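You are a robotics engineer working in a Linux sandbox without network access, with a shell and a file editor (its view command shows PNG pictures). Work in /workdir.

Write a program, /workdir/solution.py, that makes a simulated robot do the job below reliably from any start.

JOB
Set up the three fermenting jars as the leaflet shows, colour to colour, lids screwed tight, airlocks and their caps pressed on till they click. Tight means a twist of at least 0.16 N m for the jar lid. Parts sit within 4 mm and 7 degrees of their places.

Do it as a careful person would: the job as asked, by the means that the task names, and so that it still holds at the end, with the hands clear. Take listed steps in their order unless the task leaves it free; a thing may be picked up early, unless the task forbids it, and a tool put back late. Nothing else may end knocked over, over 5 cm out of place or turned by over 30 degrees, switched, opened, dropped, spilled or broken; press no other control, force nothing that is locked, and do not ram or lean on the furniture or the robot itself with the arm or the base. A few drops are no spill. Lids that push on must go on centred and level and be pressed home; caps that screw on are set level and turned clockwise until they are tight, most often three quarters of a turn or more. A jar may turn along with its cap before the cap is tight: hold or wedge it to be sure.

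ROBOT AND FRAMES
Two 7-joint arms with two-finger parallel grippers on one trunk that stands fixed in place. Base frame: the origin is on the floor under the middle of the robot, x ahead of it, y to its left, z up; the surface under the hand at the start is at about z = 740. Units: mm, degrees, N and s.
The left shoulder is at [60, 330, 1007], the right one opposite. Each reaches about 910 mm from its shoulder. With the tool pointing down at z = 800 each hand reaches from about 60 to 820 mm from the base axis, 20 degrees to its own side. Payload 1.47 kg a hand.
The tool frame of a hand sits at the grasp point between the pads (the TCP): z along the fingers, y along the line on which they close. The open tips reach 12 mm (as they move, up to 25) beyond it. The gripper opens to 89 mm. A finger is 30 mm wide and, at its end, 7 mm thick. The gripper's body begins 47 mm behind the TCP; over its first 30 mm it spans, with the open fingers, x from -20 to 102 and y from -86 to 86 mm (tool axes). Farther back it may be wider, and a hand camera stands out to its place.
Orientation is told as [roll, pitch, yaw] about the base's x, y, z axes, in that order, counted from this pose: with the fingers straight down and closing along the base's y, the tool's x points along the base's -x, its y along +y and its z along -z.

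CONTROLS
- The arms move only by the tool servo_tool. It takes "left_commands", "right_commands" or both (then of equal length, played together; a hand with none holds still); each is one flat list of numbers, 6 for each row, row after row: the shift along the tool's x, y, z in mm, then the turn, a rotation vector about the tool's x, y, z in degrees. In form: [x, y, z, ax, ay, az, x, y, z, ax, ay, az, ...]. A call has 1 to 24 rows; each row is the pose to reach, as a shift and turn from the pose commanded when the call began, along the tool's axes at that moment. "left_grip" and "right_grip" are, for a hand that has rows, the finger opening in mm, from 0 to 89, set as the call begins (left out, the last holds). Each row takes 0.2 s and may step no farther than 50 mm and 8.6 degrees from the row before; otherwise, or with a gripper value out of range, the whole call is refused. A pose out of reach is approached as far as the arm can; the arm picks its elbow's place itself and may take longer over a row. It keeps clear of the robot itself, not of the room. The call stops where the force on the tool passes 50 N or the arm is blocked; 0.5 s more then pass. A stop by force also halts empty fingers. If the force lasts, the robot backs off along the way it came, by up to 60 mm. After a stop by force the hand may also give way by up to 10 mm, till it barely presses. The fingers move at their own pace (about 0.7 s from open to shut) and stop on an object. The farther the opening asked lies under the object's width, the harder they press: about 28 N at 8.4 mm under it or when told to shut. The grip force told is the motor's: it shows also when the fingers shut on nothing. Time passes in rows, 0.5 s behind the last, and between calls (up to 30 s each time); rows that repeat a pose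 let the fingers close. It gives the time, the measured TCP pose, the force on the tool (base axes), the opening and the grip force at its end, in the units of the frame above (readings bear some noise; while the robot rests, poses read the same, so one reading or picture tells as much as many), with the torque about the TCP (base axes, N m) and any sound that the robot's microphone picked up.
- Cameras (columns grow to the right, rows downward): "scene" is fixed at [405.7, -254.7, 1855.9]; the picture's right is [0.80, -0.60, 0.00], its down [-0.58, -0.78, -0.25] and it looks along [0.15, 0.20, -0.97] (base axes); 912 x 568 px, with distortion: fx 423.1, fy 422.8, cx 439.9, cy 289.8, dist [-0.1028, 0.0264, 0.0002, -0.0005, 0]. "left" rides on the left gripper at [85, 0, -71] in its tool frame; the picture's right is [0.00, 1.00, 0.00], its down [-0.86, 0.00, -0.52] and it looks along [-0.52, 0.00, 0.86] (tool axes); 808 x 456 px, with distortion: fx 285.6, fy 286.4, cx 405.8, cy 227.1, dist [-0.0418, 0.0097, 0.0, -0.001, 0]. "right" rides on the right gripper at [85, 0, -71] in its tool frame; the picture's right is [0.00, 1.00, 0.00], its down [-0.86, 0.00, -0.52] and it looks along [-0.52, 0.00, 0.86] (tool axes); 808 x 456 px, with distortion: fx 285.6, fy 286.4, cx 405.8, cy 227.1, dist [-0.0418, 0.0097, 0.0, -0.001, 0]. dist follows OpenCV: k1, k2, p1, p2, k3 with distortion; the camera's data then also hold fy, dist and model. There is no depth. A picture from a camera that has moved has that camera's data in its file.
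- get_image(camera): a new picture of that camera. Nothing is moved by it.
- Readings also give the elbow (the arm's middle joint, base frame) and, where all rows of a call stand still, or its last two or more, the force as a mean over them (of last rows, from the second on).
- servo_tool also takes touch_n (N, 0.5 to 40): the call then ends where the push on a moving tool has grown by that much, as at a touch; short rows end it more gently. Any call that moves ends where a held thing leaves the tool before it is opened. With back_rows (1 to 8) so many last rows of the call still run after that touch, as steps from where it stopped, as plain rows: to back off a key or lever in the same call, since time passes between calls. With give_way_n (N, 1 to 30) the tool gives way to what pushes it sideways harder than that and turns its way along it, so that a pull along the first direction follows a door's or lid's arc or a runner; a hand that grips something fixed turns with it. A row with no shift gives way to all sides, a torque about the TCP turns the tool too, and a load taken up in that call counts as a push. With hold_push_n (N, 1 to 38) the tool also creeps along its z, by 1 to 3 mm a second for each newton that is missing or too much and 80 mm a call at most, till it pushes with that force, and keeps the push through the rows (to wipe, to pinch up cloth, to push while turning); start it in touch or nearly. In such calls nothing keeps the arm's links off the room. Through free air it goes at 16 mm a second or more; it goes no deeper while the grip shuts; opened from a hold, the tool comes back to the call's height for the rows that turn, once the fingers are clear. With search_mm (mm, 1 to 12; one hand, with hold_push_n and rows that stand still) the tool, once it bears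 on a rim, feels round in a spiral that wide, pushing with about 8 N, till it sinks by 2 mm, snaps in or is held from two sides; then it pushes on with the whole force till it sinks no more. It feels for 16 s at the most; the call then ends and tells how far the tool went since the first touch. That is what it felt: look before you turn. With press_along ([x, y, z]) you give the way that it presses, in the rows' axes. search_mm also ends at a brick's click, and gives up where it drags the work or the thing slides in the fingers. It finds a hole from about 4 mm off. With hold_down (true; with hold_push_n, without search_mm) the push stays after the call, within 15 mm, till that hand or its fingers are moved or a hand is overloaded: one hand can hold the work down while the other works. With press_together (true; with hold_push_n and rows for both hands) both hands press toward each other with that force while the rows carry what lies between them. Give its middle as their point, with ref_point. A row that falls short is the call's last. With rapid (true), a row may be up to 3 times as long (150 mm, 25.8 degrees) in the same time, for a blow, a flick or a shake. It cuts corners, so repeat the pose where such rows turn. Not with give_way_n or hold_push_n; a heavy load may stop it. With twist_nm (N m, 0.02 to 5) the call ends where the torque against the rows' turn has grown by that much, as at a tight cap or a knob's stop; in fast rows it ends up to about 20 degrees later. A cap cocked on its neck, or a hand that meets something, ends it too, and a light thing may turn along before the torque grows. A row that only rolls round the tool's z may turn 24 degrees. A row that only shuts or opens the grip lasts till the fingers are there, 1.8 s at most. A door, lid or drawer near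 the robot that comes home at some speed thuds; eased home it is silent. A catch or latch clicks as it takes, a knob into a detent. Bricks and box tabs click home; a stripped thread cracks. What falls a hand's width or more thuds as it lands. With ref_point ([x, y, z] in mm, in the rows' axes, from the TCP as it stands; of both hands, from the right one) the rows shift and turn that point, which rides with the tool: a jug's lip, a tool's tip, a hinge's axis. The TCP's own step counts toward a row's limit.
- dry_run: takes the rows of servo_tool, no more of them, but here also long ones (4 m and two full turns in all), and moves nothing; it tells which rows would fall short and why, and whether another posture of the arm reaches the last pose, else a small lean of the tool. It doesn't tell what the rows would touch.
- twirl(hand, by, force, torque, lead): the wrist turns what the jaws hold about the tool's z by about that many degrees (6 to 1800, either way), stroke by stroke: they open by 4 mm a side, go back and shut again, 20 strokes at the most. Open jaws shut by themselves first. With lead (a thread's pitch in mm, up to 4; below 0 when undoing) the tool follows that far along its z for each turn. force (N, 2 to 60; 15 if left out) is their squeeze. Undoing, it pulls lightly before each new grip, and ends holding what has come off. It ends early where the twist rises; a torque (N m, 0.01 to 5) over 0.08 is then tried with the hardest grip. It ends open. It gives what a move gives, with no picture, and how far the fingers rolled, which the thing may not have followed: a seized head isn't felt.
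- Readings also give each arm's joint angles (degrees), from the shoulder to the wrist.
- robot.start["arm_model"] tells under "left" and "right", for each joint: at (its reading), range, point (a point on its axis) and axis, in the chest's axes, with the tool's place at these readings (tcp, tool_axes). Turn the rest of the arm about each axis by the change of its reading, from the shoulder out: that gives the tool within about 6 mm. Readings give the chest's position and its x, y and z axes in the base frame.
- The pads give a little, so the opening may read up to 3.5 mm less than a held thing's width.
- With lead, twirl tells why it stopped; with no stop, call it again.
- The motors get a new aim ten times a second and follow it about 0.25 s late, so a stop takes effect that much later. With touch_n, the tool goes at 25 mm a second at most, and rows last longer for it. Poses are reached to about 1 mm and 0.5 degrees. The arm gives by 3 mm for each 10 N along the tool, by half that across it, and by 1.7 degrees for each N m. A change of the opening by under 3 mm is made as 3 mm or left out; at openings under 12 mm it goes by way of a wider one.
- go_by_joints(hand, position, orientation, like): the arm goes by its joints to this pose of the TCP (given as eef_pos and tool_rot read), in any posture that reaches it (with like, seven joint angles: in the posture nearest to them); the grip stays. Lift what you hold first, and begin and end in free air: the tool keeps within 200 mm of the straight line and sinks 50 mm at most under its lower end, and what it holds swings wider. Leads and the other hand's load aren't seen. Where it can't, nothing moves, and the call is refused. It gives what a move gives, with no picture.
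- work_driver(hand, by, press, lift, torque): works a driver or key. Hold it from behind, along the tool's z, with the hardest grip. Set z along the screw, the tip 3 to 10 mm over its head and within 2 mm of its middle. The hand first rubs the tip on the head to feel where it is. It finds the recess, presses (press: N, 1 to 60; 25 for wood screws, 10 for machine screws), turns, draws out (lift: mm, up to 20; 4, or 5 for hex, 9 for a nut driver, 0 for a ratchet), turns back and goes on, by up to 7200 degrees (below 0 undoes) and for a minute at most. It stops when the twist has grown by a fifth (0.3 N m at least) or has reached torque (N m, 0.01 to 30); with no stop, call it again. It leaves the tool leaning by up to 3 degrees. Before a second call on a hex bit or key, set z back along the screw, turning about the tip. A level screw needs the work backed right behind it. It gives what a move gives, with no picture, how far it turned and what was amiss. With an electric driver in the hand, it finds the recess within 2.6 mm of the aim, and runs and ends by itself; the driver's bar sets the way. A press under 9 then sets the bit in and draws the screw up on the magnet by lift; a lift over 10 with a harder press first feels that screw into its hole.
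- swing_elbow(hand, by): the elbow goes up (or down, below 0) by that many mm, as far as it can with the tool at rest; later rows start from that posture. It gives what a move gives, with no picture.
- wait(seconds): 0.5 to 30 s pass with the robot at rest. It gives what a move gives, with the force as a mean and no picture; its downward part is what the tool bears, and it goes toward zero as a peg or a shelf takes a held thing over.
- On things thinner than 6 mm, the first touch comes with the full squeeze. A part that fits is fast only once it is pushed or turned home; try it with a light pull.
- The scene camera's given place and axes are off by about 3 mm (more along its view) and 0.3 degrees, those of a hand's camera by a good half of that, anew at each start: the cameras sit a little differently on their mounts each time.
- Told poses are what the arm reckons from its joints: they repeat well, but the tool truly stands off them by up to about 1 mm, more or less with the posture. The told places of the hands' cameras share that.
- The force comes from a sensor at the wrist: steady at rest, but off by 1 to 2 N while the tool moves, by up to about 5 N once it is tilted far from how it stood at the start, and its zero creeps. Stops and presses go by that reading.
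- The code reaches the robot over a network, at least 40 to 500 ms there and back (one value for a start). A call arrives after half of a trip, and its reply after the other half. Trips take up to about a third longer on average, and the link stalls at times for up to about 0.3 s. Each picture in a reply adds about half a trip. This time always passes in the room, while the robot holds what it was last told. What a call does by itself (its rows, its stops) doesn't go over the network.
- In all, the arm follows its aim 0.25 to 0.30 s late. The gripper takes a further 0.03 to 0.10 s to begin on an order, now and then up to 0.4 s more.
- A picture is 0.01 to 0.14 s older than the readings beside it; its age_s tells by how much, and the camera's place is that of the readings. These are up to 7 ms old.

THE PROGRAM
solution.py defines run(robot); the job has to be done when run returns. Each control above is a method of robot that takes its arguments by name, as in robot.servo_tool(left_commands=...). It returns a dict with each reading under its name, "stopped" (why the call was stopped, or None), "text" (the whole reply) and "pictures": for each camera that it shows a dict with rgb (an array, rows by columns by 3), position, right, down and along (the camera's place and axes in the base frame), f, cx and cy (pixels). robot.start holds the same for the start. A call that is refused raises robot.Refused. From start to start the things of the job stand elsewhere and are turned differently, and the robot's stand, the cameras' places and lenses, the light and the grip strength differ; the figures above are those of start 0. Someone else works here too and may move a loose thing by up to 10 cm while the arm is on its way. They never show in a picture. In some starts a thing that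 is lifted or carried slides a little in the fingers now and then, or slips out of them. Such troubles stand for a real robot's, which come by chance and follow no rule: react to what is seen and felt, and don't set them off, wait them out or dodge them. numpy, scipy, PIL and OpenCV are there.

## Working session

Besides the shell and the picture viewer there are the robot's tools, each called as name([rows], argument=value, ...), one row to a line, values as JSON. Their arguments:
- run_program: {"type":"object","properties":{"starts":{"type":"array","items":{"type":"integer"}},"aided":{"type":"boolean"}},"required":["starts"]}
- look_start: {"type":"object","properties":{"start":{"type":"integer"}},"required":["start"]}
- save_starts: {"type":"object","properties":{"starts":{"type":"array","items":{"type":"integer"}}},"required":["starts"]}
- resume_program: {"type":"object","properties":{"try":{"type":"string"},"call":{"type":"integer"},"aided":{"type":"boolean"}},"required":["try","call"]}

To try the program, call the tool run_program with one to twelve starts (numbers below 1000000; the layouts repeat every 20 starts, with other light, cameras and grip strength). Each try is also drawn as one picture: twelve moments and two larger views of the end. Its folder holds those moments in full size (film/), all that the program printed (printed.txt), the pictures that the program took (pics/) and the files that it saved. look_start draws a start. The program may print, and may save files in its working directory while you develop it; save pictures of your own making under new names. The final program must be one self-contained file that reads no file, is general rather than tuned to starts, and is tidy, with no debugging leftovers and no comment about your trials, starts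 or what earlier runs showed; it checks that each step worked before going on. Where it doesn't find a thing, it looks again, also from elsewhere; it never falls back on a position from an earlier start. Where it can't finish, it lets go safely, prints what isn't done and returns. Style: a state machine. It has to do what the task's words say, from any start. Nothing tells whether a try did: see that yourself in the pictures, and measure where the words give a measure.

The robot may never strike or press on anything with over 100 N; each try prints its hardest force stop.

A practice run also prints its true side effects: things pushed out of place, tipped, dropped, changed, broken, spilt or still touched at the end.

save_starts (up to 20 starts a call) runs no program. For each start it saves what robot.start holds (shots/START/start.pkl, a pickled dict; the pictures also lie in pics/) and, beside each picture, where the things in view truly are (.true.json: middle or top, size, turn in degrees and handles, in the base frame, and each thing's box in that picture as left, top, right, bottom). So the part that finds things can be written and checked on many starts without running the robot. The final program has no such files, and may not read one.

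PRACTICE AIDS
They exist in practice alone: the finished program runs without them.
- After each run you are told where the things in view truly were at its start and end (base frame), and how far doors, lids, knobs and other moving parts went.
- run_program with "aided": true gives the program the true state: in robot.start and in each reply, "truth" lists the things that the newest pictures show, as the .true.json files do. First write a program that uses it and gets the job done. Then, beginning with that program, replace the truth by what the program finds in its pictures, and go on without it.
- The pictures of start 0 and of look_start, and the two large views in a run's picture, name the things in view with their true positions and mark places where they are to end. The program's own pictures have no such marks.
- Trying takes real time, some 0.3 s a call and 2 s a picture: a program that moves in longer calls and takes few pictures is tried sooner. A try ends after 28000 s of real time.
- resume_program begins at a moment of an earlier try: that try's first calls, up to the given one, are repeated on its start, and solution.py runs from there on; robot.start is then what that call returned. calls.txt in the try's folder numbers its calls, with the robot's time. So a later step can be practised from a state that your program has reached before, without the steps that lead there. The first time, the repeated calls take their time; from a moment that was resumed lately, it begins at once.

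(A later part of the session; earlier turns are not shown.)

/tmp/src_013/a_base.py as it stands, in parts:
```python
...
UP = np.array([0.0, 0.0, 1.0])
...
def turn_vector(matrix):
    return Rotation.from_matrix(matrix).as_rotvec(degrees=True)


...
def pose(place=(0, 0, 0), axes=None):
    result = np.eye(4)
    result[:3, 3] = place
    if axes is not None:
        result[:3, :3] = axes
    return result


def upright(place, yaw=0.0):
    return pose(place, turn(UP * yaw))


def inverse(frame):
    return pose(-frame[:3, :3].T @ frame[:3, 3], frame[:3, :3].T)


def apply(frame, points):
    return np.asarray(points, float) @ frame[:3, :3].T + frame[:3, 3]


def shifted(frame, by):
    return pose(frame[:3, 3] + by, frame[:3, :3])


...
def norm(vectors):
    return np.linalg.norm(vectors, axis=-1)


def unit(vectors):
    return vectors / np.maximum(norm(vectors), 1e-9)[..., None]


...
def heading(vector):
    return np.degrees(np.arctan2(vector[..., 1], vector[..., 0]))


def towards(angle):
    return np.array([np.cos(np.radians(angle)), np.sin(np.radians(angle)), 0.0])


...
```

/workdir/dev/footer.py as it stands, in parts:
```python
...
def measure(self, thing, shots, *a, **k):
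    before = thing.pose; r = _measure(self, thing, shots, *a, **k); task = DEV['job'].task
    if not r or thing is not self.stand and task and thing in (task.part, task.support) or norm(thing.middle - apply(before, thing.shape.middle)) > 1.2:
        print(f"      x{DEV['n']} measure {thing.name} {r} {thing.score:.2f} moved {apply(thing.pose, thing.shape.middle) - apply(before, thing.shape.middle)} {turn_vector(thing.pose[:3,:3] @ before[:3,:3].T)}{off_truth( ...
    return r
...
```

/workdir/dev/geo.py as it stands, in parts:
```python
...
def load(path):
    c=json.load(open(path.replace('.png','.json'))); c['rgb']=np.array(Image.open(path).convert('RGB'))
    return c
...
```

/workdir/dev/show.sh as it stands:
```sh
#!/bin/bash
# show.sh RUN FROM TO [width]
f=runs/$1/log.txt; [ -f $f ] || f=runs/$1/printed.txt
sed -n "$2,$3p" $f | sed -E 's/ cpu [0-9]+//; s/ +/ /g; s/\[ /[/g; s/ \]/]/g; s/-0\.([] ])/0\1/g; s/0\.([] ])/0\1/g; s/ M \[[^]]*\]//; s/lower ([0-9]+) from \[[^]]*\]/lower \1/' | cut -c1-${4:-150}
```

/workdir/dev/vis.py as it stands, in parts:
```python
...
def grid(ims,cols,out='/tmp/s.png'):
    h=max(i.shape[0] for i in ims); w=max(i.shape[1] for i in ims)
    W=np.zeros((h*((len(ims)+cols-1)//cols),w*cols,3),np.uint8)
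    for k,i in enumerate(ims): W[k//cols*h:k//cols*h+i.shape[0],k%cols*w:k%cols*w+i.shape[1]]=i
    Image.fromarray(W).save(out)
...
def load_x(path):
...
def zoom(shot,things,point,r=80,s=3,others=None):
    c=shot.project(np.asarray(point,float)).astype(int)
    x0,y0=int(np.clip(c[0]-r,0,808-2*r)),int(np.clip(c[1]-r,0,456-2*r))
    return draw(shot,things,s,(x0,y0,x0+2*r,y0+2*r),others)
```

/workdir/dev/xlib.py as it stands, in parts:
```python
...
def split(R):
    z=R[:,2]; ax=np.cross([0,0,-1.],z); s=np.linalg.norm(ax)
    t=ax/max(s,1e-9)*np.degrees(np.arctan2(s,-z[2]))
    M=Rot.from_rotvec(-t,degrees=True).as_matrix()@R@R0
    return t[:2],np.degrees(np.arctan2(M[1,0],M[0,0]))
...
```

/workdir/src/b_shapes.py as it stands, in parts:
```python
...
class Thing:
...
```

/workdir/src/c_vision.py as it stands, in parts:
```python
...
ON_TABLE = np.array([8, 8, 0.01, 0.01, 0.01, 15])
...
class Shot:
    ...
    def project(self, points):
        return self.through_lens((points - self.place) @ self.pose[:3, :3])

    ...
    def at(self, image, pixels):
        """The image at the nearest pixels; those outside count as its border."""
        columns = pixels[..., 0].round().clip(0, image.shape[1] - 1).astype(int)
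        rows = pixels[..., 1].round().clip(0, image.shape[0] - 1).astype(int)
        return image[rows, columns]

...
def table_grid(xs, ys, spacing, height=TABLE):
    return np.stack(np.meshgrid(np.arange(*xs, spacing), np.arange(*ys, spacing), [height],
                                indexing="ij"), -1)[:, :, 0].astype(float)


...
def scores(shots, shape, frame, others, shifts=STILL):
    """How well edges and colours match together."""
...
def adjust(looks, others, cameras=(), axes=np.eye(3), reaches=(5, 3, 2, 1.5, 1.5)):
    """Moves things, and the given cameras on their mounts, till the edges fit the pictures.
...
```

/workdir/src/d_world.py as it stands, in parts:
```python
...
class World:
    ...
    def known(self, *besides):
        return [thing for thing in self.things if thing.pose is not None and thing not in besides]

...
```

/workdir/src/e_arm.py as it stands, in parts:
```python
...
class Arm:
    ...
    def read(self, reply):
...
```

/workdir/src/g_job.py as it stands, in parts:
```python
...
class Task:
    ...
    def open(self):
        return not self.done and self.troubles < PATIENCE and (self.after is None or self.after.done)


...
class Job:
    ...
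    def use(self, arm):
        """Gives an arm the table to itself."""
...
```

```bash
cd /workdir; ls runs/014_start10 | head -50; dev/show.sh 014_start10 1 90 170
```

```text
calls.txt
film
film.png
pics
printed.txt
solution.py
x001_survey.pkl
x002_survey.pkl
x003_survey.pkl
x004_survey.pkl
x005_survey.pkl
x006_survey.pkl
x007_survey.pkl
x008_survey.pkl
x009_survey.pkl
x010_survey.pkl
x011_survey.pkl
x012_survey.pkl
x013_survey.pkl
x014_survey.pkl
x015_survey.pkl
x016_survey.pkl
x017_approach.pkl
x018_seat.pkl
x019_verify.pkl
x020_approach.pkl
x021_approach.pkl
x022_seat.pkl
x023_seat.pkl
x024_seat.pkl
x025_seat.pkl
x026_seat.pkl
x027_seat.pkl
x028_seat.pkl
x029_seat.pkl
x030_seat.pkl
x031_seat.pkl
x032_seat.pkl
x033_seat.pkl
x034_seat.pkl
x035_seat.pkl
x036_seat.pkl
x037_seat.pkl
x038_verify.pkl
x039_approach.pkl
x040_seat.pkl
x041_verify.pkl
x042_approach.pkl
x043_seat.pkl
x044_verify.pkl
 straighten [38. -20 -16. 127. -6. 72. -155.] -> l [479.7 280.3 1070.1] yaw 180 lean 0 o 88.7 j [6, -11, 1, 112, 0, 79, 6]
 straighten [83. -19. -51. 121. -15. 72. -142.] -> r [480.2 -279.6 1070.1] yaw -180 lean 0 o 88.7 j [4, -11, 3, 112, 0, 79, 6]
 seek stand [598. 1.] 0.60
 seek rack [724. -255.] 0.48; cabbage jar [793. 73.] 0.27; beetroot jar [548. 246.] 0.31; carrot jar -; weight [679. 290] 0.54; weight [700 70] 0.53; weight [688. 201.] 0
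 seek carrot jar [639. 460] 0.39
table [230 1058. -592. 696.] cameras [[1.52, 0.03, -1.11, 0.02, 0.14, -0.0], [-1.05, 2.31, -4.11, -0.07, 0.12, -0.11]] missing []
 111 survey l [599. 0.5 899.5] yaw -92 lean 0 o 88.7 j [60, 42, -42, 78, 29, 70, 104]
== 111 carrot jar at [639.5 459.9 778.] -> stand: left w 55.4 cost 0.3 leans [0, 0] psi [37, -53]
 x17 measure carrot jar True 0.30 moved [-0.6 -0.1 0] [0 0 1.4] true-est [-1.9 0.2 0]
 x17 measure weight False 0.16 moved [0 0 0] [0 0 0] true-est [-4.5 -6.1 -0.6]
 seek weight [676. 290] 0.34
 115 approach l [637.1 460.6 864.3] yaw -131 lean 0 o 68.8 j [20, 36, -41, 94, 26, 60, 20]
 lower 5 to [-0.1 -0.3 -0.8] touch False F [0.2 -0.1 0] o 68.8
 121 grasp l [638.4 459.6 797.6] yaw -129 lean 0 o 56.1 j [19, 42, -39, 96, 31, 53, 19]
 129 carry l [604.4 -74.1 838.8] yaw 91 lean 0 o 56.1 j [42, 51, -10, 63, 9, 67, -56]
 x18 in hand carrot jar [-0.4 0 -0.8 0 -0.4 0] score 0.43 true-est [-0.3 -0.3 -0.9] tilt 1
 lower 6 to [0.3 0 8.7] touch True part-goal [0.7 -0.1 0.7] F [-0.4 -0.1 -1.2] o 56.1
 134 seat l [604.2 -74.7 809.6] yaw 91 lean 1 o 56.1 j [42, 52, -9, 67, 9, 62, -57]
 x19 sits carrot jar True 0.35 true-est [-0.1 -0.3 0]
 138 verify l [604.3 -74.2 898.] yaw 91 lean 0 o 65.7 j [42, 48, -9, 59, 7, 73, -56]
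== 138 beetroot jar at [545.5 248.8 778.] -> stand: left w 55.4 cost 0.3 leans [0, 0] psi [-35, -58]
 x20 measure beetroot jar True 0.27 moved [0.3 -0.5 0] [0 0 0.7] true-est [2.2 -5.3 0]
 141 approach l [544.7 249.3 862.7] yaw 135 lean 0 o 69.8 j [34, 13, -25, 121, 7, 48, -41]
 lower 5 to [0.2 0 -0.2] touch False F [-0.1 -0.2 -0.1] o 69.8
Trouble: the fingers missed the beetroot jar
 151 recover l [545.6 248. 862.5] yaw 136 lean 0 o 67.9 j [33, 13, -24, 121, 7, 48, -39]
== 151 beetroot jar at [545.8 248.3 778.] -> stand: left w 55.4 cost 0.3 leans [0, 0] psi [-35, -58]
 x21 measure beetroot jar True 0.33 moved [0.3 -0.3 0] [0 0 0.2] true-est [2.9 -4. 0]
 153 approach l [545.6 248. 862.4] yaw 136 lean 0 o 67.9 j [33, 13, -24, 121, 7, 48, -40]
 lower 5 to [-0.2 -0.4 0.4] touch False F [-0.2 -0.4 0] o 67.9
 158 grasp l [545.9 247.8 798.2] yaw 136 lean 0 o 58.3 j [33, 21, -24, 123, 13, 38, -44]
 163 carry l [603.7 1.2 839.7] yaw 91 lean 0 o 58.3 j [39, 40, -11, 82, 8, 59, -62]
 x22 in hand beetroot jar [1.2 0 1.7 0 0.4 0] score 0.34 true-est [-0.7 -3. 1.7]
 lower 6 to [0.2 -0.2 24.8] touch True part-goal [0.2 -0.5 16.8] F [-0.5 -0.4 -2.] o 58.3
 168 seat l [602.3 2.9 841.1] yaw 91 lean 0 o 58.3 j [40, 40, -12, 82, 9, 59, -63]
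 x23 in hand beetroot jar [0 0 -0.4 0 0.1 0] score 0.33 true-est [-0.2 -2.8 1.]
 lower 6 to [0.2 -0.6 24.6] touch True part-goal [-0.4 -0.3 16.6] F [0.1 -0.3 -1.8] o 58.0
 173 seat l [602.3 3.2 840.7] yaw 91 lean 0 o 58.0 j [40, 40, -12, 82, 9, 59, -63]
 x24 in hand beetroot jar [0.1 -0.1 -0.2 0 0.3 0] score 0.34 true-est [-0.3 -3. 1.1]
 lower 6 to [0.3 -0.4 25.3] touch True part-goal [0.2 -1.2 17.3] F [-0.5 0 -1.8] o 58.0
 177 seat l [602.7 2. 841.] yaw 91 lean 1 o 58.0 j [40, 40, -12, 82, 8, 59, -62]
 x25 in hand beetroot jar [0.9 0 -0.1 0 0 0] score 0.38 true-est [0.2 -2.1 0.8] tilt 1
 lower 6 to [0.5 0.1 23.6] touch True part-goal [1.1 0.7 15.6] F [-0.1 0 -2.5] o 58.0
Trouble: the beetroot jar does not go in
 196 recover l [597. 2.1 991.8] yaw -92 lean 0 o 58.0 j [57, 38, -41, 67, 24, 83, 108]
 204 carry l [602.5 3.7 840.4] yaw 91 lean 1 o 58.0 j [38, 40, -10, 82, 6, 59, -61]
 x29 in hand beetroot jar [0.2 0 -0.3 0 0 0] score 0.37 true-est [0.3 -2.6 1.1] tilt 1
 lower 6 to [0.6 0.7 23.5] touch True part-goal [-0.6 0.4 15.5] F [0.2 -0.1 -2.2] o 57.7
 208 seat l [601.8 4. 840.9] yaw 91 lean 1 o 57.7 j [38, 39, -9, 82, 6, 59, -61]
 x30 in hand beetroot jar [0.1 0 -0.3 0 0.2 0] score 0.37 true-est [0.1 -1.7 0.4] tilt 1
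 lower 6 to [0.3 0.4 24.6] touch True part-goal [1.6 -0.3 16.6] F [-0.1 0 -2.3] o 57.4
 213 seat l [603.8 3.8 840.3] yaw 91 lean 1 o 57.4 j [38, 40, -9, 81, 6, 60, -61]
 x31 in hand beetroot jar [0.4 0.1 -0.1 0 0.4 0] score 0.41 true-est [0.3 -1.3 -0.1]
 lower 6 to [0.3 -1. 22.6] touch True part-goal [0.1 0.8 14.6] F [0.2 -0.7 -2.6] o 57.4
 218 seat l [602.4 5.1 840.6] yaw 91 lean 2 o 57.4 j [38, 40, -9, 82, 5, 59, -61]
 x32 in hand beetroot jar [0.3 0.1 -0.1 0 0.3 0] score 0.41 true-est [0.6 -0.3 -0.5] tilt 1
 lower 6 to [-0.1 1.1 23.] touch True part-goal [-1. -0.5 15.] F [0.9 0.7 -2.5] o 56.7
Trouble: the beetroot jar does not go in
 236 recover l [597.7 1.7 992.1] yaw -91 lean 0 o 56.7 j [54, 37, -35, 67, 20, 82, 110]
 244 carry l [602.3 4.2 839.5] yaw 91 lean 2 o 56.7 j [35, 40, -5, 81, 3, 60, -60]
 x36 in hand beetroot jar [-0.1 0 -0.8 0 -0.5 0] score 0.41 true-est [-0.1 -0.5 -0.2]
 lower 6 to [-0.4 0.8 25.2] touch True part-goal [1.6 1.8 17.2] F [-0.3 -0.5 -2.5] o 56.4
 248 seat l [604.5 5.5 839.5] yaw 91 lean 2 o 56.4 j [36, 40, -7, 81, 4, 60, -60]
 x37 in hand beetroot jar [-0.2 0 0.9 0 -0.4 0] score 0.39 true-est [0.6 -1.1 -0.3] tilt 1
 lower 6 to [1.6 0.1 8.1] touch True part-goal [-0.8 1.2 0] F [1.2 -0.4 -1.7] o 56.4
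 254 seat l [602.3 5.5 810.2] yaw 91 lean 1 o 56.4 j [36, 42, -6, 83, 4, 56, -61]
 x38 sits beetroot jar True 0.37 true-est [-0.8 0.1 0]
 258 verify l [602.9 1.3 898.5] yaw 91 lean 0 o 65.7 j [35, 36, -6, 77, 4, 67, -60]
== 258 cabbage jar at [797.7 75.8 778.] -> stand: left w 55.4 cost 1.3 leans [30, 30] psi [30, -76]
 x39 measure cabbage jar True 0.35 moved [-0.4 0.3 0] [0 0 0.3] true-est [-3.4 -3.1 0]
 263 approach l [792.7 75.7 860.7] yaw -173 lean 30 o 69.8 j [40, 56, -30, 68, 14, 35, 25]
 lower 5 to [0.3 0.6 0.1] touch False F [1.6 -1.7 -0.3] o 69.8
 269 grasp l [792.5 75.1 797.6] yaw -174 lean 30 o 56.1 j [39, 62, -28, 68, 15, 29, 26]
 276 carry l [601.4 83.6 838.3] yaw 91 lean 30 o 56.1 j [10, 28, 7, 106, 39, 44, -101]
 x40 in hand cabbage jar [-3.1 0.1 -0.3 0 0.5 0] score 0.47 true-est [-0.3 -0.5 0.4]
 lower 6 to [0.3 0.4 7.7] touch True part-goal [0.3 0.3 -0.3] F [0.9 0 -2.6] o 56.1
 281 seat l [601.7 80.4 809.5] yaw 90 lean 29 o 56.1 j [11, 32, 8, 106, 39, 40, -102]
 x41 sits cabbage jar True 0.46 true-est [0.5 -0.5 0]
 286 verify l [602. 78.5 898.3] yaw 91 lean 0 o 64.8 j [27, 28, -3, 91, 2, 61, -66]
== 286 weight at [675.4 290.1 752.6] -> carrot jar: left w 13.8 cost 0.3 leans [0, 0] psi [4, 22]
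 x42 measure weight True 0.52 moved [0.5 -0.3 0] [0 0 0] true-est [0.1 -0.8 -0.6]
 290 approach l [675.4 290.2 845.6] yaw 180 lean 0 o 27.6 j [21, 37, -22, 88, 16, 58, -6]
 lower 5 to [0.1 0.2 0.2] touch False F [-0.3 -0.5 -0.3] o 27.6
 296 grasp l [675.9 289.9 781.] yaw -180 lean 0 o 13.9 j [20, 43, -20, 90, 17, 51, -6]
 301 carry l [604.5 -74.3 880.7] yaw 166 lean 0 o 13.9 j [43, 48, -12, 61, 9, 72, 18]
 x43 in hand weight [-0.1 -0.2 0 0 -0.4 0] score 0.41 true-est [-0.5 -0.9 -0.6]
 x43 measure carrot jar True 0.34 moved [0 -0.3 0] [0 0 -1.6] true-est [-0.1 -0.7 0]
 lower 4 to [-0.3 0.1 0.2] touch False part-goal [-0.2 0 14.7] F [-0.2 -0.5 -0.4] o 13.9
 306 seat l [603.8 -74.3 854.9] yaw 166 lean 0 o 13.9 j [45, 49, -14, 64, 12, 68, 17]
 x44 sits weight True 0.40 true-est [-2.3 -1.5 -0.1]
```

```bash
cd /workdir; export OMP_NUM_THREADS=1; cat > /tmp/j.py <<'E'
exec(open('/workdir/dev/vis.py').read())
ims=[]
for n,i in ((17,2),(20,1),(39,0)):
    shot,w,d=load_x(f'/workdir/runs/014_start10/x{n:03d}')
    t=w.jars[i]
    ims.append(zoom(shot,[],t.middle,75,3)); ims.append(zoom(shot,[t],t.middle,75,3))
    print(t.name,t.middle,heading(t.pose[:3,0]),[ (q['centre'],q.get('turn'),q.get('size')) for q in d['truth'] if 'jar' in q['name'] and 'lid' not in q['name']])
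grid(ims[0::2]+ims[1::2],3)
E
python3 /tmp/j.py
```

```text
carrot jar [639.5  459.91 778.  ] 49.219329247704145 [([598.0, 2.0, 755.0], None, [336.0, 90.0, 30.0]), ([794.0, 73.0, 778.0], None, [56.0, 56.0, 76.0]), ([548.0, 243.0, 778.0], None, [56.0, 56.0, 76.0]), ([637.0, 460.0, 778.0], None, [56.0, 56.0, 76.0])]
beetroot jar [545.47 248.8  778.  ] 45.13317741124226 [([598.0, 1.0, 755.0], None, [336.0, 90.0, 30.0]), ([794.0, 73.0, 778.0], None, [56.0, 56.0, 76.0]), ([548.0, 243.0, 778.0], None, [56.0, 56.0, 76.0]), ([604.0, -75.0, 790.0], None, [56.0, 56.0, 76.0])]
cabbage jar [797.74  75.82 778.  ] 6.345826155002079 [([598.0, 1.0, 755.0], None, [336.0, 90.0, 30.0]), ([794.0, 73.0, 778.0], None, [56.0, 56.0, 76.0]), ([602.0, 2.0, 790.0], None, [56.0, 56.0, 76.0]), ([604.0, -75.0, 790.0], None, [56.0, 56.0, 76.0])]
```

View /tmp/s.png

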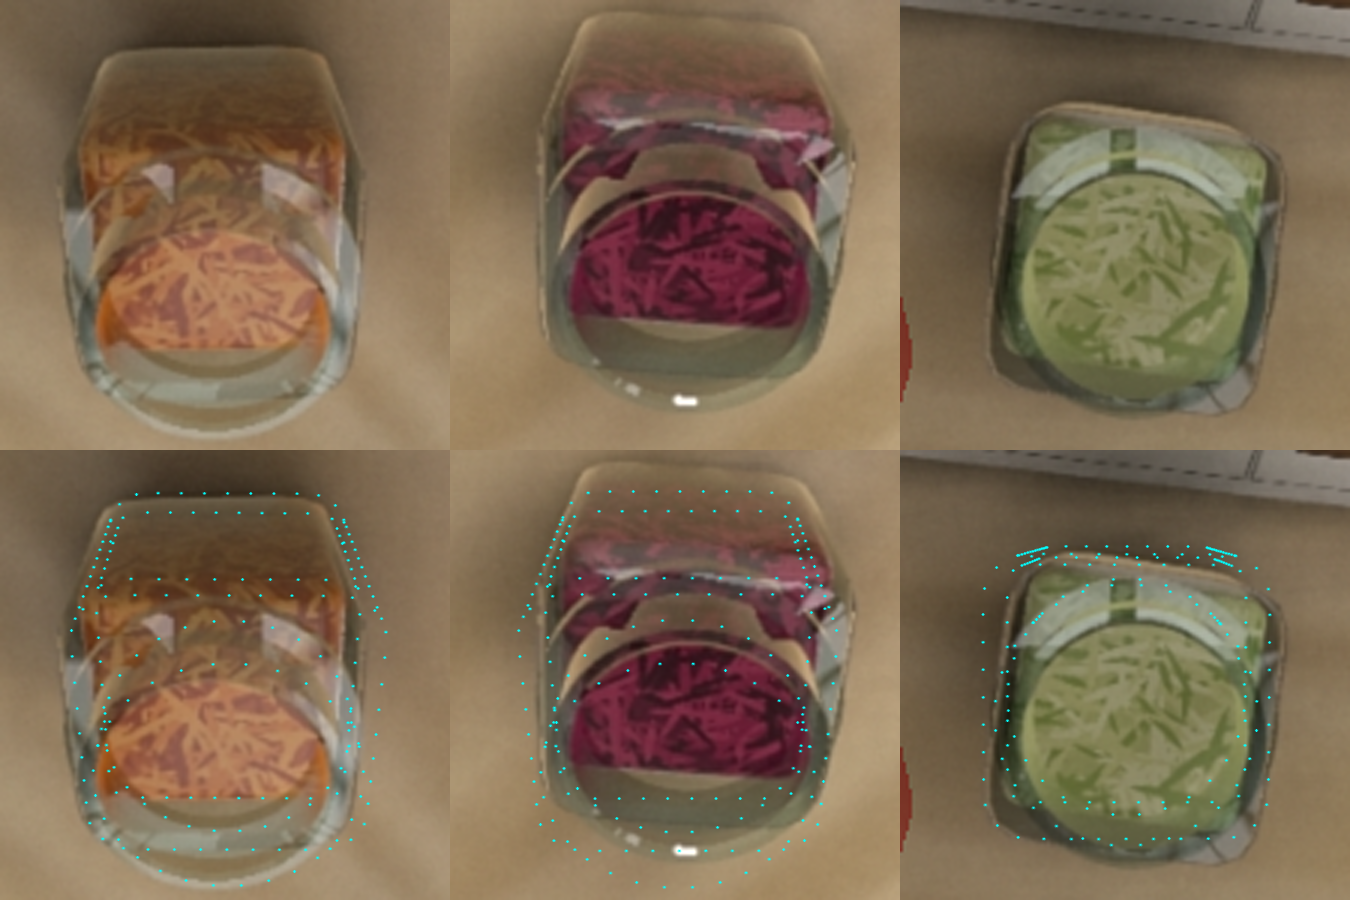

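```bash
cd /workdir; export OMP_NUM_THREADS=1; cat > /tmp/j2.py <<'E'
exec(open('/workdir/dev/vis.py').read())
def tr(t,T,c):
    T=[q for q in T if t.name.split()[-1].replace('airlock','cup') in q['name'].split()[-1]] or T
    q=min(T,key=lambda q:norm(c-q['centre'])); return np.array(q['centre'])
def wide(shots,t,others,radius=8,spacing=1.0):
    shape=t.shape
    shifts=table_grid((-radius,radius+.1),(-radius,radius+.1),spacing,0).reshape(-1,3)
    sym=shape.period==0 and abs(t.pose[2,2])>0.99
    about=pose(t.middle)
    frames=[about@upright(0,y)@inverse(about)@t.pose for y in ([0] if sym else range(-15,16,3))]
    table=np.array([scores(shots,shape,f,others,shifts) for f in frames])
    i,j=np.unravel_index(table.argmax(),table.shape)
    trial=Thing('t',shape); trial.pose=shifted(frames[i],shifts[j])
    adjust([(trial,shots,ON_TABLE)],others,reaches=(2,1.5,1.5))
    return trial,scores(shots,shape,trial.pose,others)[0]
res={}
for f in sorted(glob.glob('runs/01[34]_start*/x*_approach.pkl')):
    d=pickle.load(open(f,'rb'))
    if not d['truth'] or d['part'] is None: continue
    shot,w,d=load_x(f); t=d['part']
    if t.pose is None: continue
    others=w.known(t); t0=time.time()
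    trial,s=wide([shot],t,others); dt=time.time()-t0
    ok=w.measure(t,[shot]); c=tr(t,d['truth'],t.middle)
    e0,e1=norm((c-t.middle)[:2]),norm((c-trial.middle)[:2])
    if min(e0,e1)>12: continue
    k=t.name.split()[-1]; res.setdefault(k,[]).append((e0,e1,t.score,s,dt))
    if k=='jar' or abs(e0-e1)>1: print(f[5:26],t.name,f'{e0:.1f} {t.score:.2f} -> {e1:.1f} {s:.2f}  dyaw {turn_vector(trial.pose[:3,:3]@t.pose[:3,:3].T)[2]:.1f}')
for k,v in res.items(): v=np.array(v); print(k,len(v),v.mean(0),v[:,:2].max(0),v[:,2:4].min(0))
E
python3 /tmp/j2.py
```

```text
013_start2/x017_appro cabbage jar 0.1 0.31 -> 0.9 0.32  dyaw 1.3
013_start2/x020_appro beetroot jar 0.5 0.41 -> 1.5 0.41  dyaw 3.0
013_start2/x023_appro carrot jar 0.4 0.49 -> 0.6 0.48  dyaw -1.0
013_start2/x040_appro weight 0.7 0.12 -> 2.2 0.18  dyaw 0.0
013_start4/x017_appro carrot jar 1.2 0.43 -> 1.2 0.44  dyaw 0.2
013_start4/x020_appro beetroot jar 2.5 0.41 -> 1.1 0.45  dyaw 0.8
013_start4/x023_appro cabbage jar 1.4 0.38 -> 1.3 0.39  dyaw 0.9
013_start5/x017_appro cabbage jar 0.6 0.46 -> 0.5 0.46  dyaw -0.2
013_start5/x021_appro beetroot jar 1.0 0.47 -> 1.1 0.47  dyaw -0.9
013_start5/x024_appro carrot jar 1.5 0.34 -> 0.6 0.40  dyaw -2.6
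013_start5/x038_appro weight 0.8 0.50 -> 2.0 0.50  dyaw -0.0
013_start6/x017_appro cabbage jar 0.9 0.37 -> 0.8 0.37  dyaw 0.4
013_start6/x020_appro beetroot jar 0.4 0.42 -> 0.5 0.43  dyaw 0.5
013_start6/x023_appro carrot jar 0.7 0.41 -> 0.7 0.40  dyaw -0.4
013_start6/x026_appro weight 0.8 0.42 -> 3.3 0.48  dyaw -0.0
013_start6/x052_appro green airlock 3.0 0.07 -> 1.4 0.40  dyaw 0.8
013_start7/x018_appro cabbage jar 0.8 0.41 -> 1.0 0.42  dyaw -0.1
013_start7/x021_appro beetroot jar 0.3 0.39 -> 0.6 0.40  dyaw -2.8
013_start7/x024_appro carrot jar 1.0 0.41 -> 1.1 0.41  dyaw -1.2
013_start7/x064_appro weight 4.7 0.10 -> 9.1 0.13  dyaw -0.0
013_start7/x072_appro weight 5.0 0.11 -> 7.1 0.13  dyaw 0.0
013_start8/x017_appro cabbage jar 0.5 0.51 -> 0.3 0.50  dyaw 0.9
013_start8/x020_appro beetroot jar 0.5 0.38 -> 0.9 0.38  dyaw -0.7
013_start8/x023_appro carrot jar 1.8 0.34 -> 1.0 0.38  dyaw -3.8
013_start8/x052_appro weight 3.8 0.36 -> 2.4 0.39  dyaw 0.1
014_start1/x018_appro carrot jar 1.3 0.29 -> 2.3 0.29  dyaw 8.9
014_start1/x021_appro cabbage jar 0.8 0.37 -> 1.2 0.38  dyaw 2.0
014_start1/x024_appro beetroot jar 0.3 0.30 -> 0.4 0.29  dyaw -0.2
014_start10/x017_appr carrot jar 1.9 0.30 -> 2.8 0.37  dyaw -4.8
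014_start10/x020_appr beetroot jar 5.8 0.27 -> 0.2 0.44  dyaw -1.4
014_start10/x021_appr beetroot jar 4.9 0.32 -> 1.1 0.43  dyaw -4.0
014_start10/x039_appr cabbage jar 4.6 0.35 -> 2.8 0.40  dyaw -6.2
014_start3/x017_appro cabbage jar 1.5 0.27 -> 1.7 0.38  dyaw 4.1
014_start3/x021_appro beetroot jar 2.1 0.34 -> 1.2 0.43  dyaw 4.4
014_start3/x025_appro carrot jar 1.3 0.40 -> 2.2 0.41  dyaw 3.6
014_start4/x017_appro carrot jar 0.9 0.42 -> 1.5 0.42  dyaw -2.2
014_start4/x020_appro beetroot jar 1.8 0.42 -> 1.9 0.43  dyaw -1.2
014_start4/x023_appro cabbage jar 1.4 0.34 -> 1.4 0.35  dyaw 0.5
014_start4/x027_appro cabbage jar 1.3 0.32 -> 1.2 0.33  dyaw 0.7
014_start5/x017_appro cabbage jar 0.4 0.45 -> 0.2 0.46  dyaw 2.1
014_start5/x021_appro beetroot jar 0.8 0.45 -> 0.6 0.45  dyaw -0.9
014_start5/x024_appro carrot jar 1.6 0.33 -> 1.5 0.39  dyaw 2.0
014_start7/x017_appro cabbage jar 0.8 0.37 -> 1.0 0.37  dyaw 0.4
014_start7/x020_appro beetroot jar 0.5 0.39 -> 0.5 0.39  dyaw -0.2
014_start7/x023_appro carrot jar 0.6 0.41 -> 0.5 0.41  dyaw -0.7
014_start7/x050_appro green airlock 2.9 0.22 -> 0.9 0.43  dyaw -0.1
014_start8/x017_appro cabbage jar 0.6 0.48 -> 0.5 0.48  dyaw 0.0
014_start8/x020_appro beetroot jar 0.4 0.39 -> 0.5 0.40  dyaw -0.8
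014_start8/x023_appro carrot jar 1.9 0.35 -> 1.1 0.38  dyaw -2.4
014_start9/x017_appro carrot jar 0.4 0.48 -> 1.3 0.49  dyaw -0.1
014_start9/x020_appro beetroot jar 2.2 0.41 -> 0.3 0.46  dyaw -4.7
014_start9/x024_appro cabbage jar 0.9 0.37 -> 0.8 0.37  dyaw 0.2
jar 44 [1.3  1.06 0.39 0.41 0.11] [5.76 2.79] [0.27 0.29]
weight 53 [1.23 1.45 0.49 0.49 0.05] [5.42 9.11] [0.1  0.13]
slate 17 [0.86 0.89 0.5  0.5  0.09] [1.71 1.78] [0.39 0.39]
tamper 19 [0.73 0.71 0.43 0.43 0.06] [1.57 1.5 ] [0.22 0.22]
lid 23 [0.92 0.91 0.57 0.57 0.06] [2.15 2.16] [0.48 0.48]
airlock 20 [1.38 1.23 0.4  0.43 0.1 ] [2.99 1.93] [0.07 0.36]
bell 36 [0.84 0.86 0.5  0.5  0.05] [1.92 1.95] [0.42 0.42]
cap 11 [0.64 0.65 0.6  0.6  0.05] [1.02 1.06] [0.55 0.55]
```

```bash
cd /workdir; export OMP_NUM_THREADS=1; cat > /tmp/j3.py <<'E'
exec(open('/tmp/j2.py').read().split('res={}')[0])
data=[]
for f in sorted(glob.glob('runs/01[34]_start*/x*_approach.pkl')):
    d=pickle.load(open(f,'rb'))
    if not d['truth'] or d['part'] is None or d['part'] not in (3,4,5): continue
    shot,w,d=load_x(f); t=d['part']
    trial,s=wide([shot],t,w.known(t)); c=tr(t,d['truth'],trial.middle)
    if norm(c-trial.middle)>6: continue
    data.append((f,trial.pose,c,t.name))
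pickle.dump(data,open('/tmp/jars.pkl','wb'))
ims=[]
for f,p,c,n in data[::4][:12]:
    shot,w,d=load_x(f); t=d['part']; t.pose=p
    ims.append(zoom(shot,[],t.middle,75,2.5))
grid(ims,4)
E
python3 /tmp/j3.py
```

```text
(no output)
```

View /tmp/s.png

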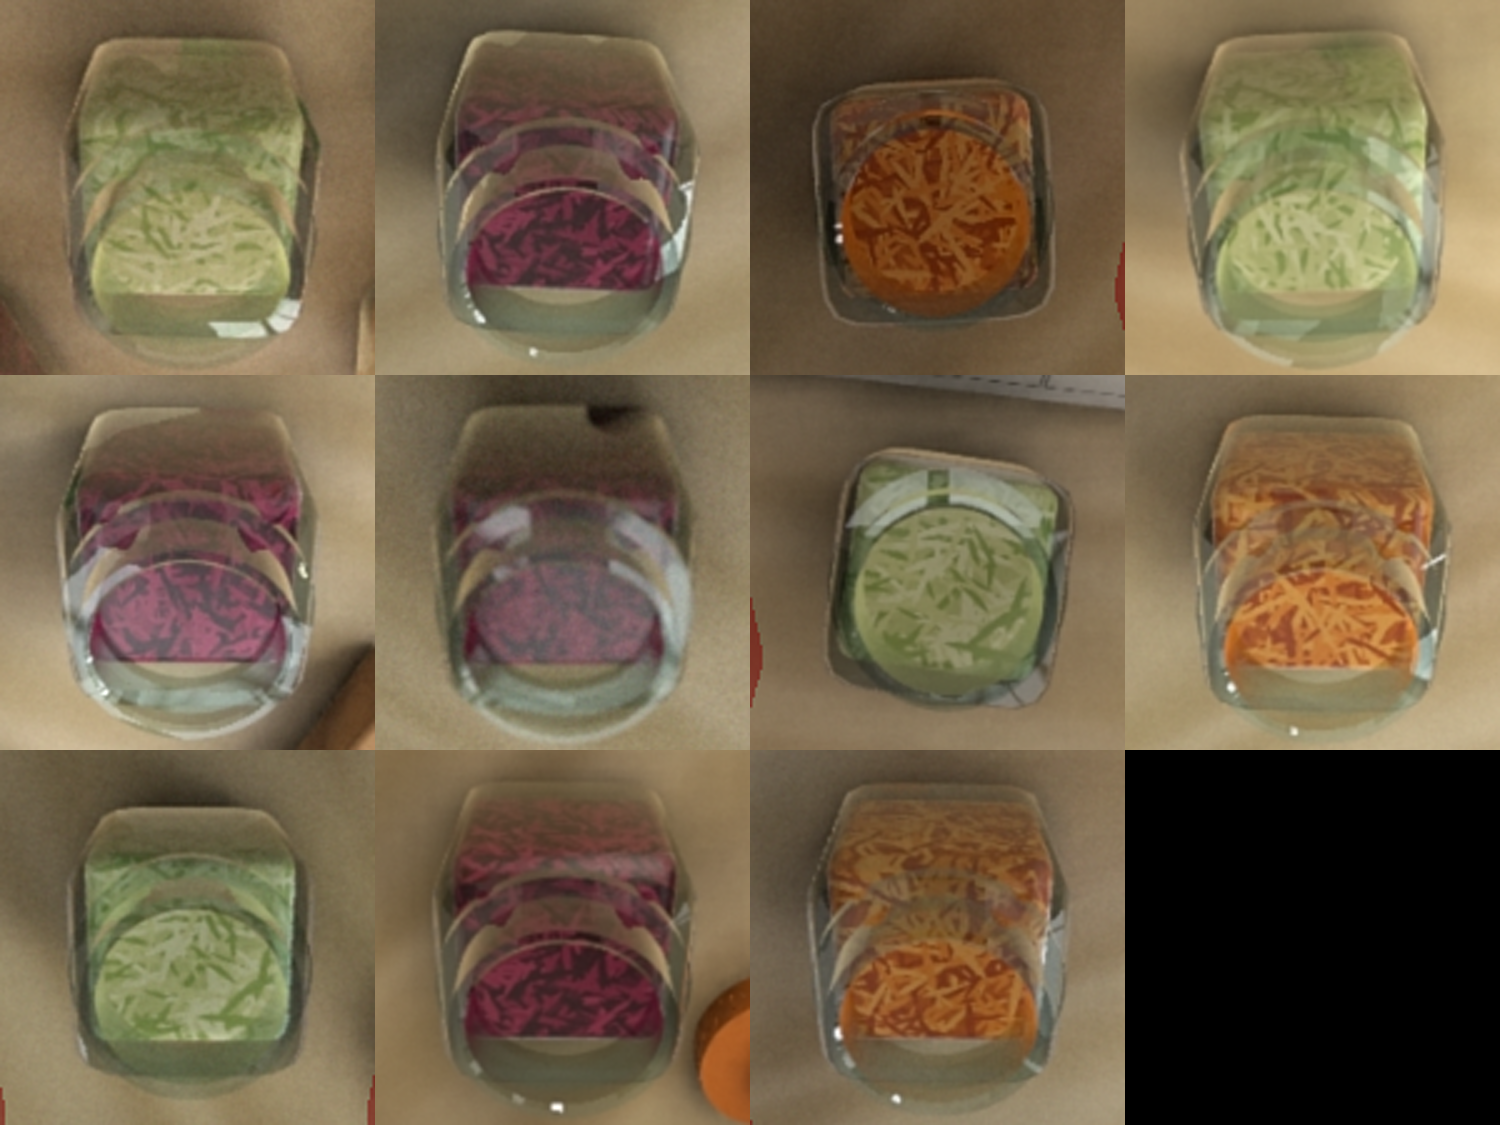

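```bash
cd /workdir; export OMP_NUM_THREADS=1; cat > /tmp/j4.py <<'E'
exec(open('/tmp/j2.py').read().split('res={}')[0])
import matplotlib; matplotlib.use('Agg'); import matplotlib.pyplot as plt
data=pickle.load(open('/tmp/jars.pkl','rb'))
rs=np.arange(16,32,0.4); zs=np.arange(-2,82,0.75)
acc={k:np.zeros((len(zs),len(rs))) for k in ('circle','square','vert')}; n=0
def resp(shot,P,T):
    px=shot.project(P); al=unit(shot.project(P+0.2*T)-px); x,y=al[...,1],-al[...,0]
    g=shot.at(shot.grain,px).astype(float)
    return g[...,0]*(x*x-y*y)+g[...,1]*2*x*y
for f,p,c,nm in data:
    shot,w,d=load_x(f); n+=1
    ang=np.arange(0,360,10); out=np.array([towards(a) for a in ang]); tan=np.cross(UP,out)
    P=rs[None,:,None,None]*out[None,None]+zs[:,None,None,None]*UP
    acc['circle']+=resp(shot,apply(p,P),tan@p[:3,:3].T).mean(-1)
    out=np.array([towards(a) for a in (0,90,180,270) for s in range(7)]); tan=np.cross(UP,out); s=np.tile(np.linspace(-17,17,7),4)
    P=rs[None,:,None,None]*out[None,None]+zs[:,None,None,None]*UP+tan*s[:,None]
    acc['square']+=resp(shot,apply(p,P),tan@p[:3,:3].T).mean(-1)
fig,ax=plt.subplots(1,2,figsize=(12,11))
for a,k in zip(ax,acc):
    im=a.imshow(acc[k]/n,origin='lower',extent=(rs[0]-.2,rs[-1]+.2,zs[0]-.37,zs[-1]+.37),aspect='auto',cmap='turbo'); a.set_title(k); fig.colorbar(im); a.set_yticks(range(0,82,4))
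fig.savefig('/tmp/s.png',dpi=90)
E
python3 /tmp/j4.py
```

```text
Traceback (most recent call last):
  File "/tmp/j4.py", line 2, in <module>
    import matplotlib; matplotlib.use('Agg'); import matplotlib.pyplot as plt
    ^^^^^^^^^^^^^^^^^
ModuleNotFoundError: No module named 'matplotlib'
```

View /tmp/s.png

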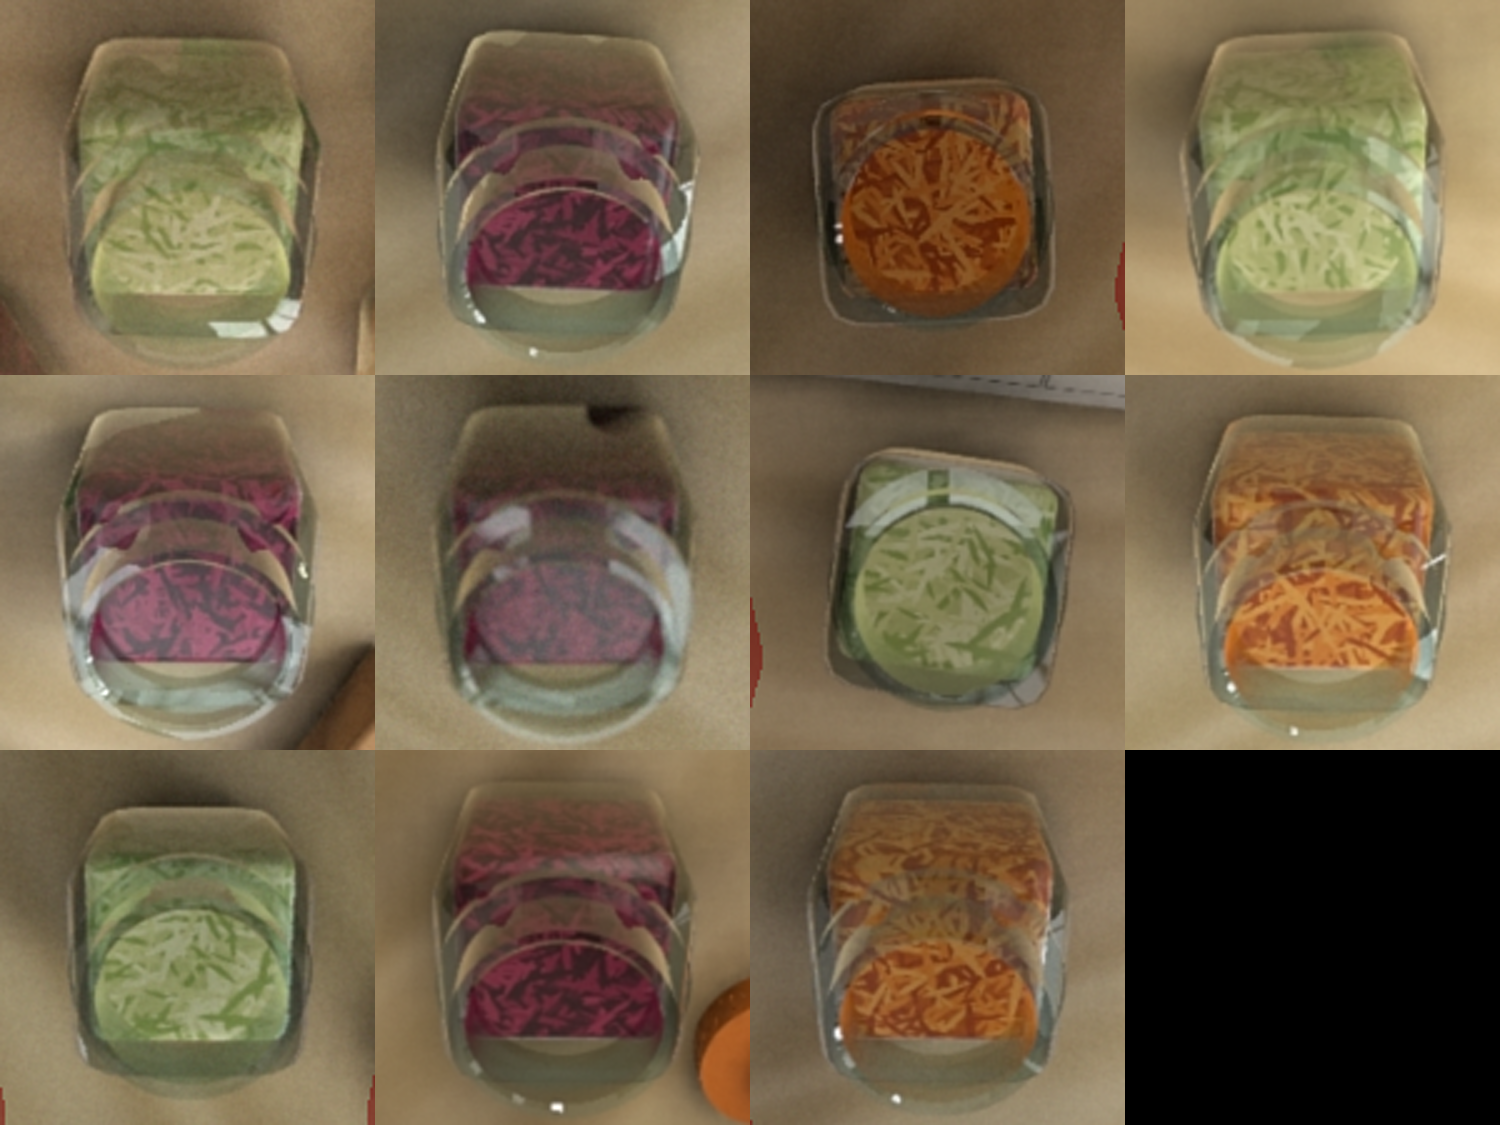

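```bash
cd /workdir; export OMP_NUM_THREADS=1; cat > /tmp/j4.py <<'E'
exec(open('/tmp/j2.py').read().split('res={}')[0])
data=pickle.load(open('/tmp/jars.pkl','rb'))
rs=np.arange(16,32,0.25); zs=np.arange(-2,82,0.5)
acc={k:np.zeros((len(zs),len(rs))) for k in ('circle','square')}; n=0
def resp(shot,P,T):
    px=shot.project(P); al=unit(shot.project(P+0.2*T)-px); x,y=al[...,1],-al[...,0]
    g=shot.at(shot.grain,px).astype(float)
    return g[...,0]*(x*x-y*y)+g[...,1]*2*x*y
for f,p,c,nm in data:
    shot,w,d=load_x(f); n+=1
    ang=np.arange(0,360,10); out=np.array([towards(a) for a in ang]); tan=np.cross(UP,out)
    P=rs[None,:,None,None]*out[None,None]+zs[:,None,None,None]*UP
    acc['circle']+=resp(shot,apply(p,P),tan@p[:3,:3].T).mean(-1)
    out=np.array([towards(a) for a in (0,90,180,270) for s in range(7)]); tan=np.cross(UP,out); s=np.tile(np.linspace(-17,17,7),4)
    P=rs[None,:,None,None]*out[None,None]+zs[:,None,None,None]*UP+tan*s[:,None]
    acc['square']+=resp(shot,apply(p,P),tan@p[:3,:3].T).mean(-1)
ims=[]
for k in acc:
    a=acc[k]/n; print(k,a.max())
    im=cv2.applyColorMap(np.uint8(255*(a/0.6).clip(0,1)),cv2.COLORMAP_TURBO)[::-1,:,::-1]
    im=cv2.resize(im,None,fx=7,fy=5,interpolation=cv2.INTER_NEAREST)
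    for z in range(0,82,5): cv2.putText(im,str(z),(2,int((zs[-1]-z)/0.5*5)+7),0,0.4,(255,255,255),1)
    for r in range(18,32,2): cv2.putText(im,'|'+str(r),(int((r-16)/0.25*7)+2,im.shape[0]-3),0,0.4,(255,255,255),1)
    ims.append(im)
    from scipy.ndimage import maximum_filter
    for i,j in zip(*np.nonzero((a==maximum_filter(a,7))&(a>0.25))): print('  r',rs[j],'z',zs[i],round(a[i,j],2))
grid(ims,2)
E
python3 /tmp/j4.py
```

```text
circle 0.5399604161048148
  r 31.75 z 10.0 0.29
  r 31.75 z 22.0 0.29
  r 31.75 z 38.0 0.38
  r 25.0 z 51.0 0.46
  r 21.0 z 57.5 0.47
  r 27.75 z 61.0 0.48
  r 23.5 z 67.0 0.49
  r 21.0 z 71.0 0.52
  r 20.0 z 74.0 0.53
  r 23.0 z 76.0 0.54
square 0.5858913804097604
  r 31.0 z 12.5 0.48
  r 29.75 z 40.0 0.57
  r 25.5 z 45.5 0.56
  r 27.75 z 52.5 0.53
  r 26.5 z 60.5 0.59
  r 20.75 z 71.5 0.37
```

View /tmp/s.png

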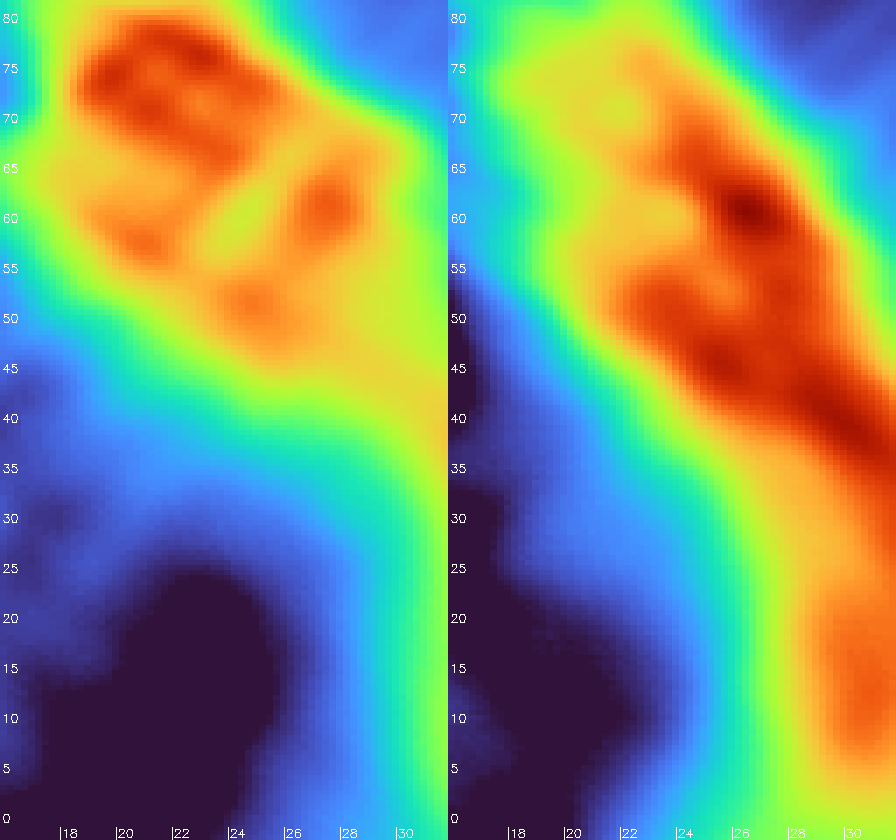

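```bash
cd /workdir; export OMP_NUM_THREADS=1; python3 - <<'E'
import pickle,json
d=pickle.load(open('runs/014_start10/x020_approach.pkl','rb'))
for q in d['truth'][:6]: print(q)
print(json.load(open('shots/10/pics/000_scene.true.json'))['things'][:4])
E
```

```text
{'name': 'jar stand', 'centre': [598.0, 1.0, 755.0], 'size': [336.0, 90.0, 30.0], 'yaw': -89.0, 'tilt': 0, 'foot_top_z': [740.0, 770.0]}
{'name': 'cabbage jar', 'centre': [794.0, 73.0, 778.0], 'size': [56.0, 56.0, 76.0], 'yaw': 178.0, 'tilt': 0, 'foot_top_z': [740.0, 816.0]}
{'name': 'pickling weight', 'centre': [689.0, 201.0, 752.0], 'size': [36.0, 36.0, 25.0], 'yaw': 97.0, 'tilt': 0, 'foot_top_z': [740.0, 765.0]}
{'name': 'airlock bell', 'centre': [652.0, -315.0, 755.0], 'size': [19.0, 19.0, 31.0], 'yaw': 0.0, 'tilt': 0, 'foot_top_z': [740.0, 771.0]}
{'name': 'beetroot jar', 'centre': [548.0, 243.0, 778.0], 'size': [56.0, 56.0, 76.0], 'yaw': -49.0, 'tilt': 0, 'foot_top_z': [740.0, 816.0]}
{'name': 'pickling weight', 'centre': [701.0, 71.0, 752.0], 'size': [36.0, 36.0, 25.0], 'yaw': 164.0, 'tilt': 0, 'foot_top_z': [740.0, 765.0]}
[{'name': 'jar stand', 'centre': [598.0, 2.0, 755.0], 'size': [336.0, 90.0, 30.0], 'yaw': -89.0, 'tilt': 0, 'foot_top_z': [740.0, 770.0], 'box': [383, 205, 572, 377]}, {'name': 'cabbage jar', 'centre': [794.0, 73.0, 778.0], 'size': [56.0, 56.0, 76.0], 'yaw': 178.0, 'tilt': 0, 'foot_top_z': [740.0, 816.0], 'box': [346, 200, 392, 253]}, {'name': 'pickling weight', 'centre': [689.0, 201.0, 752.0], 'size': [36.0, 36.0, 25.0], 'yaw': 97.0, 'tilt': 0, 'foot_top_z': [740.0, 765.0], 'box': [339, 315, 361, 338]}, {'name': 'airlock bell', 'centre': [652.0, -315.0, 755.0], 'size': [19.0, 19.0, 31.0], 'yaw': 0.0, 'tilt': 0, 'foot_top_z': [740.0, 771.0], 'box': [587, 145, 602, 163]}]
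```

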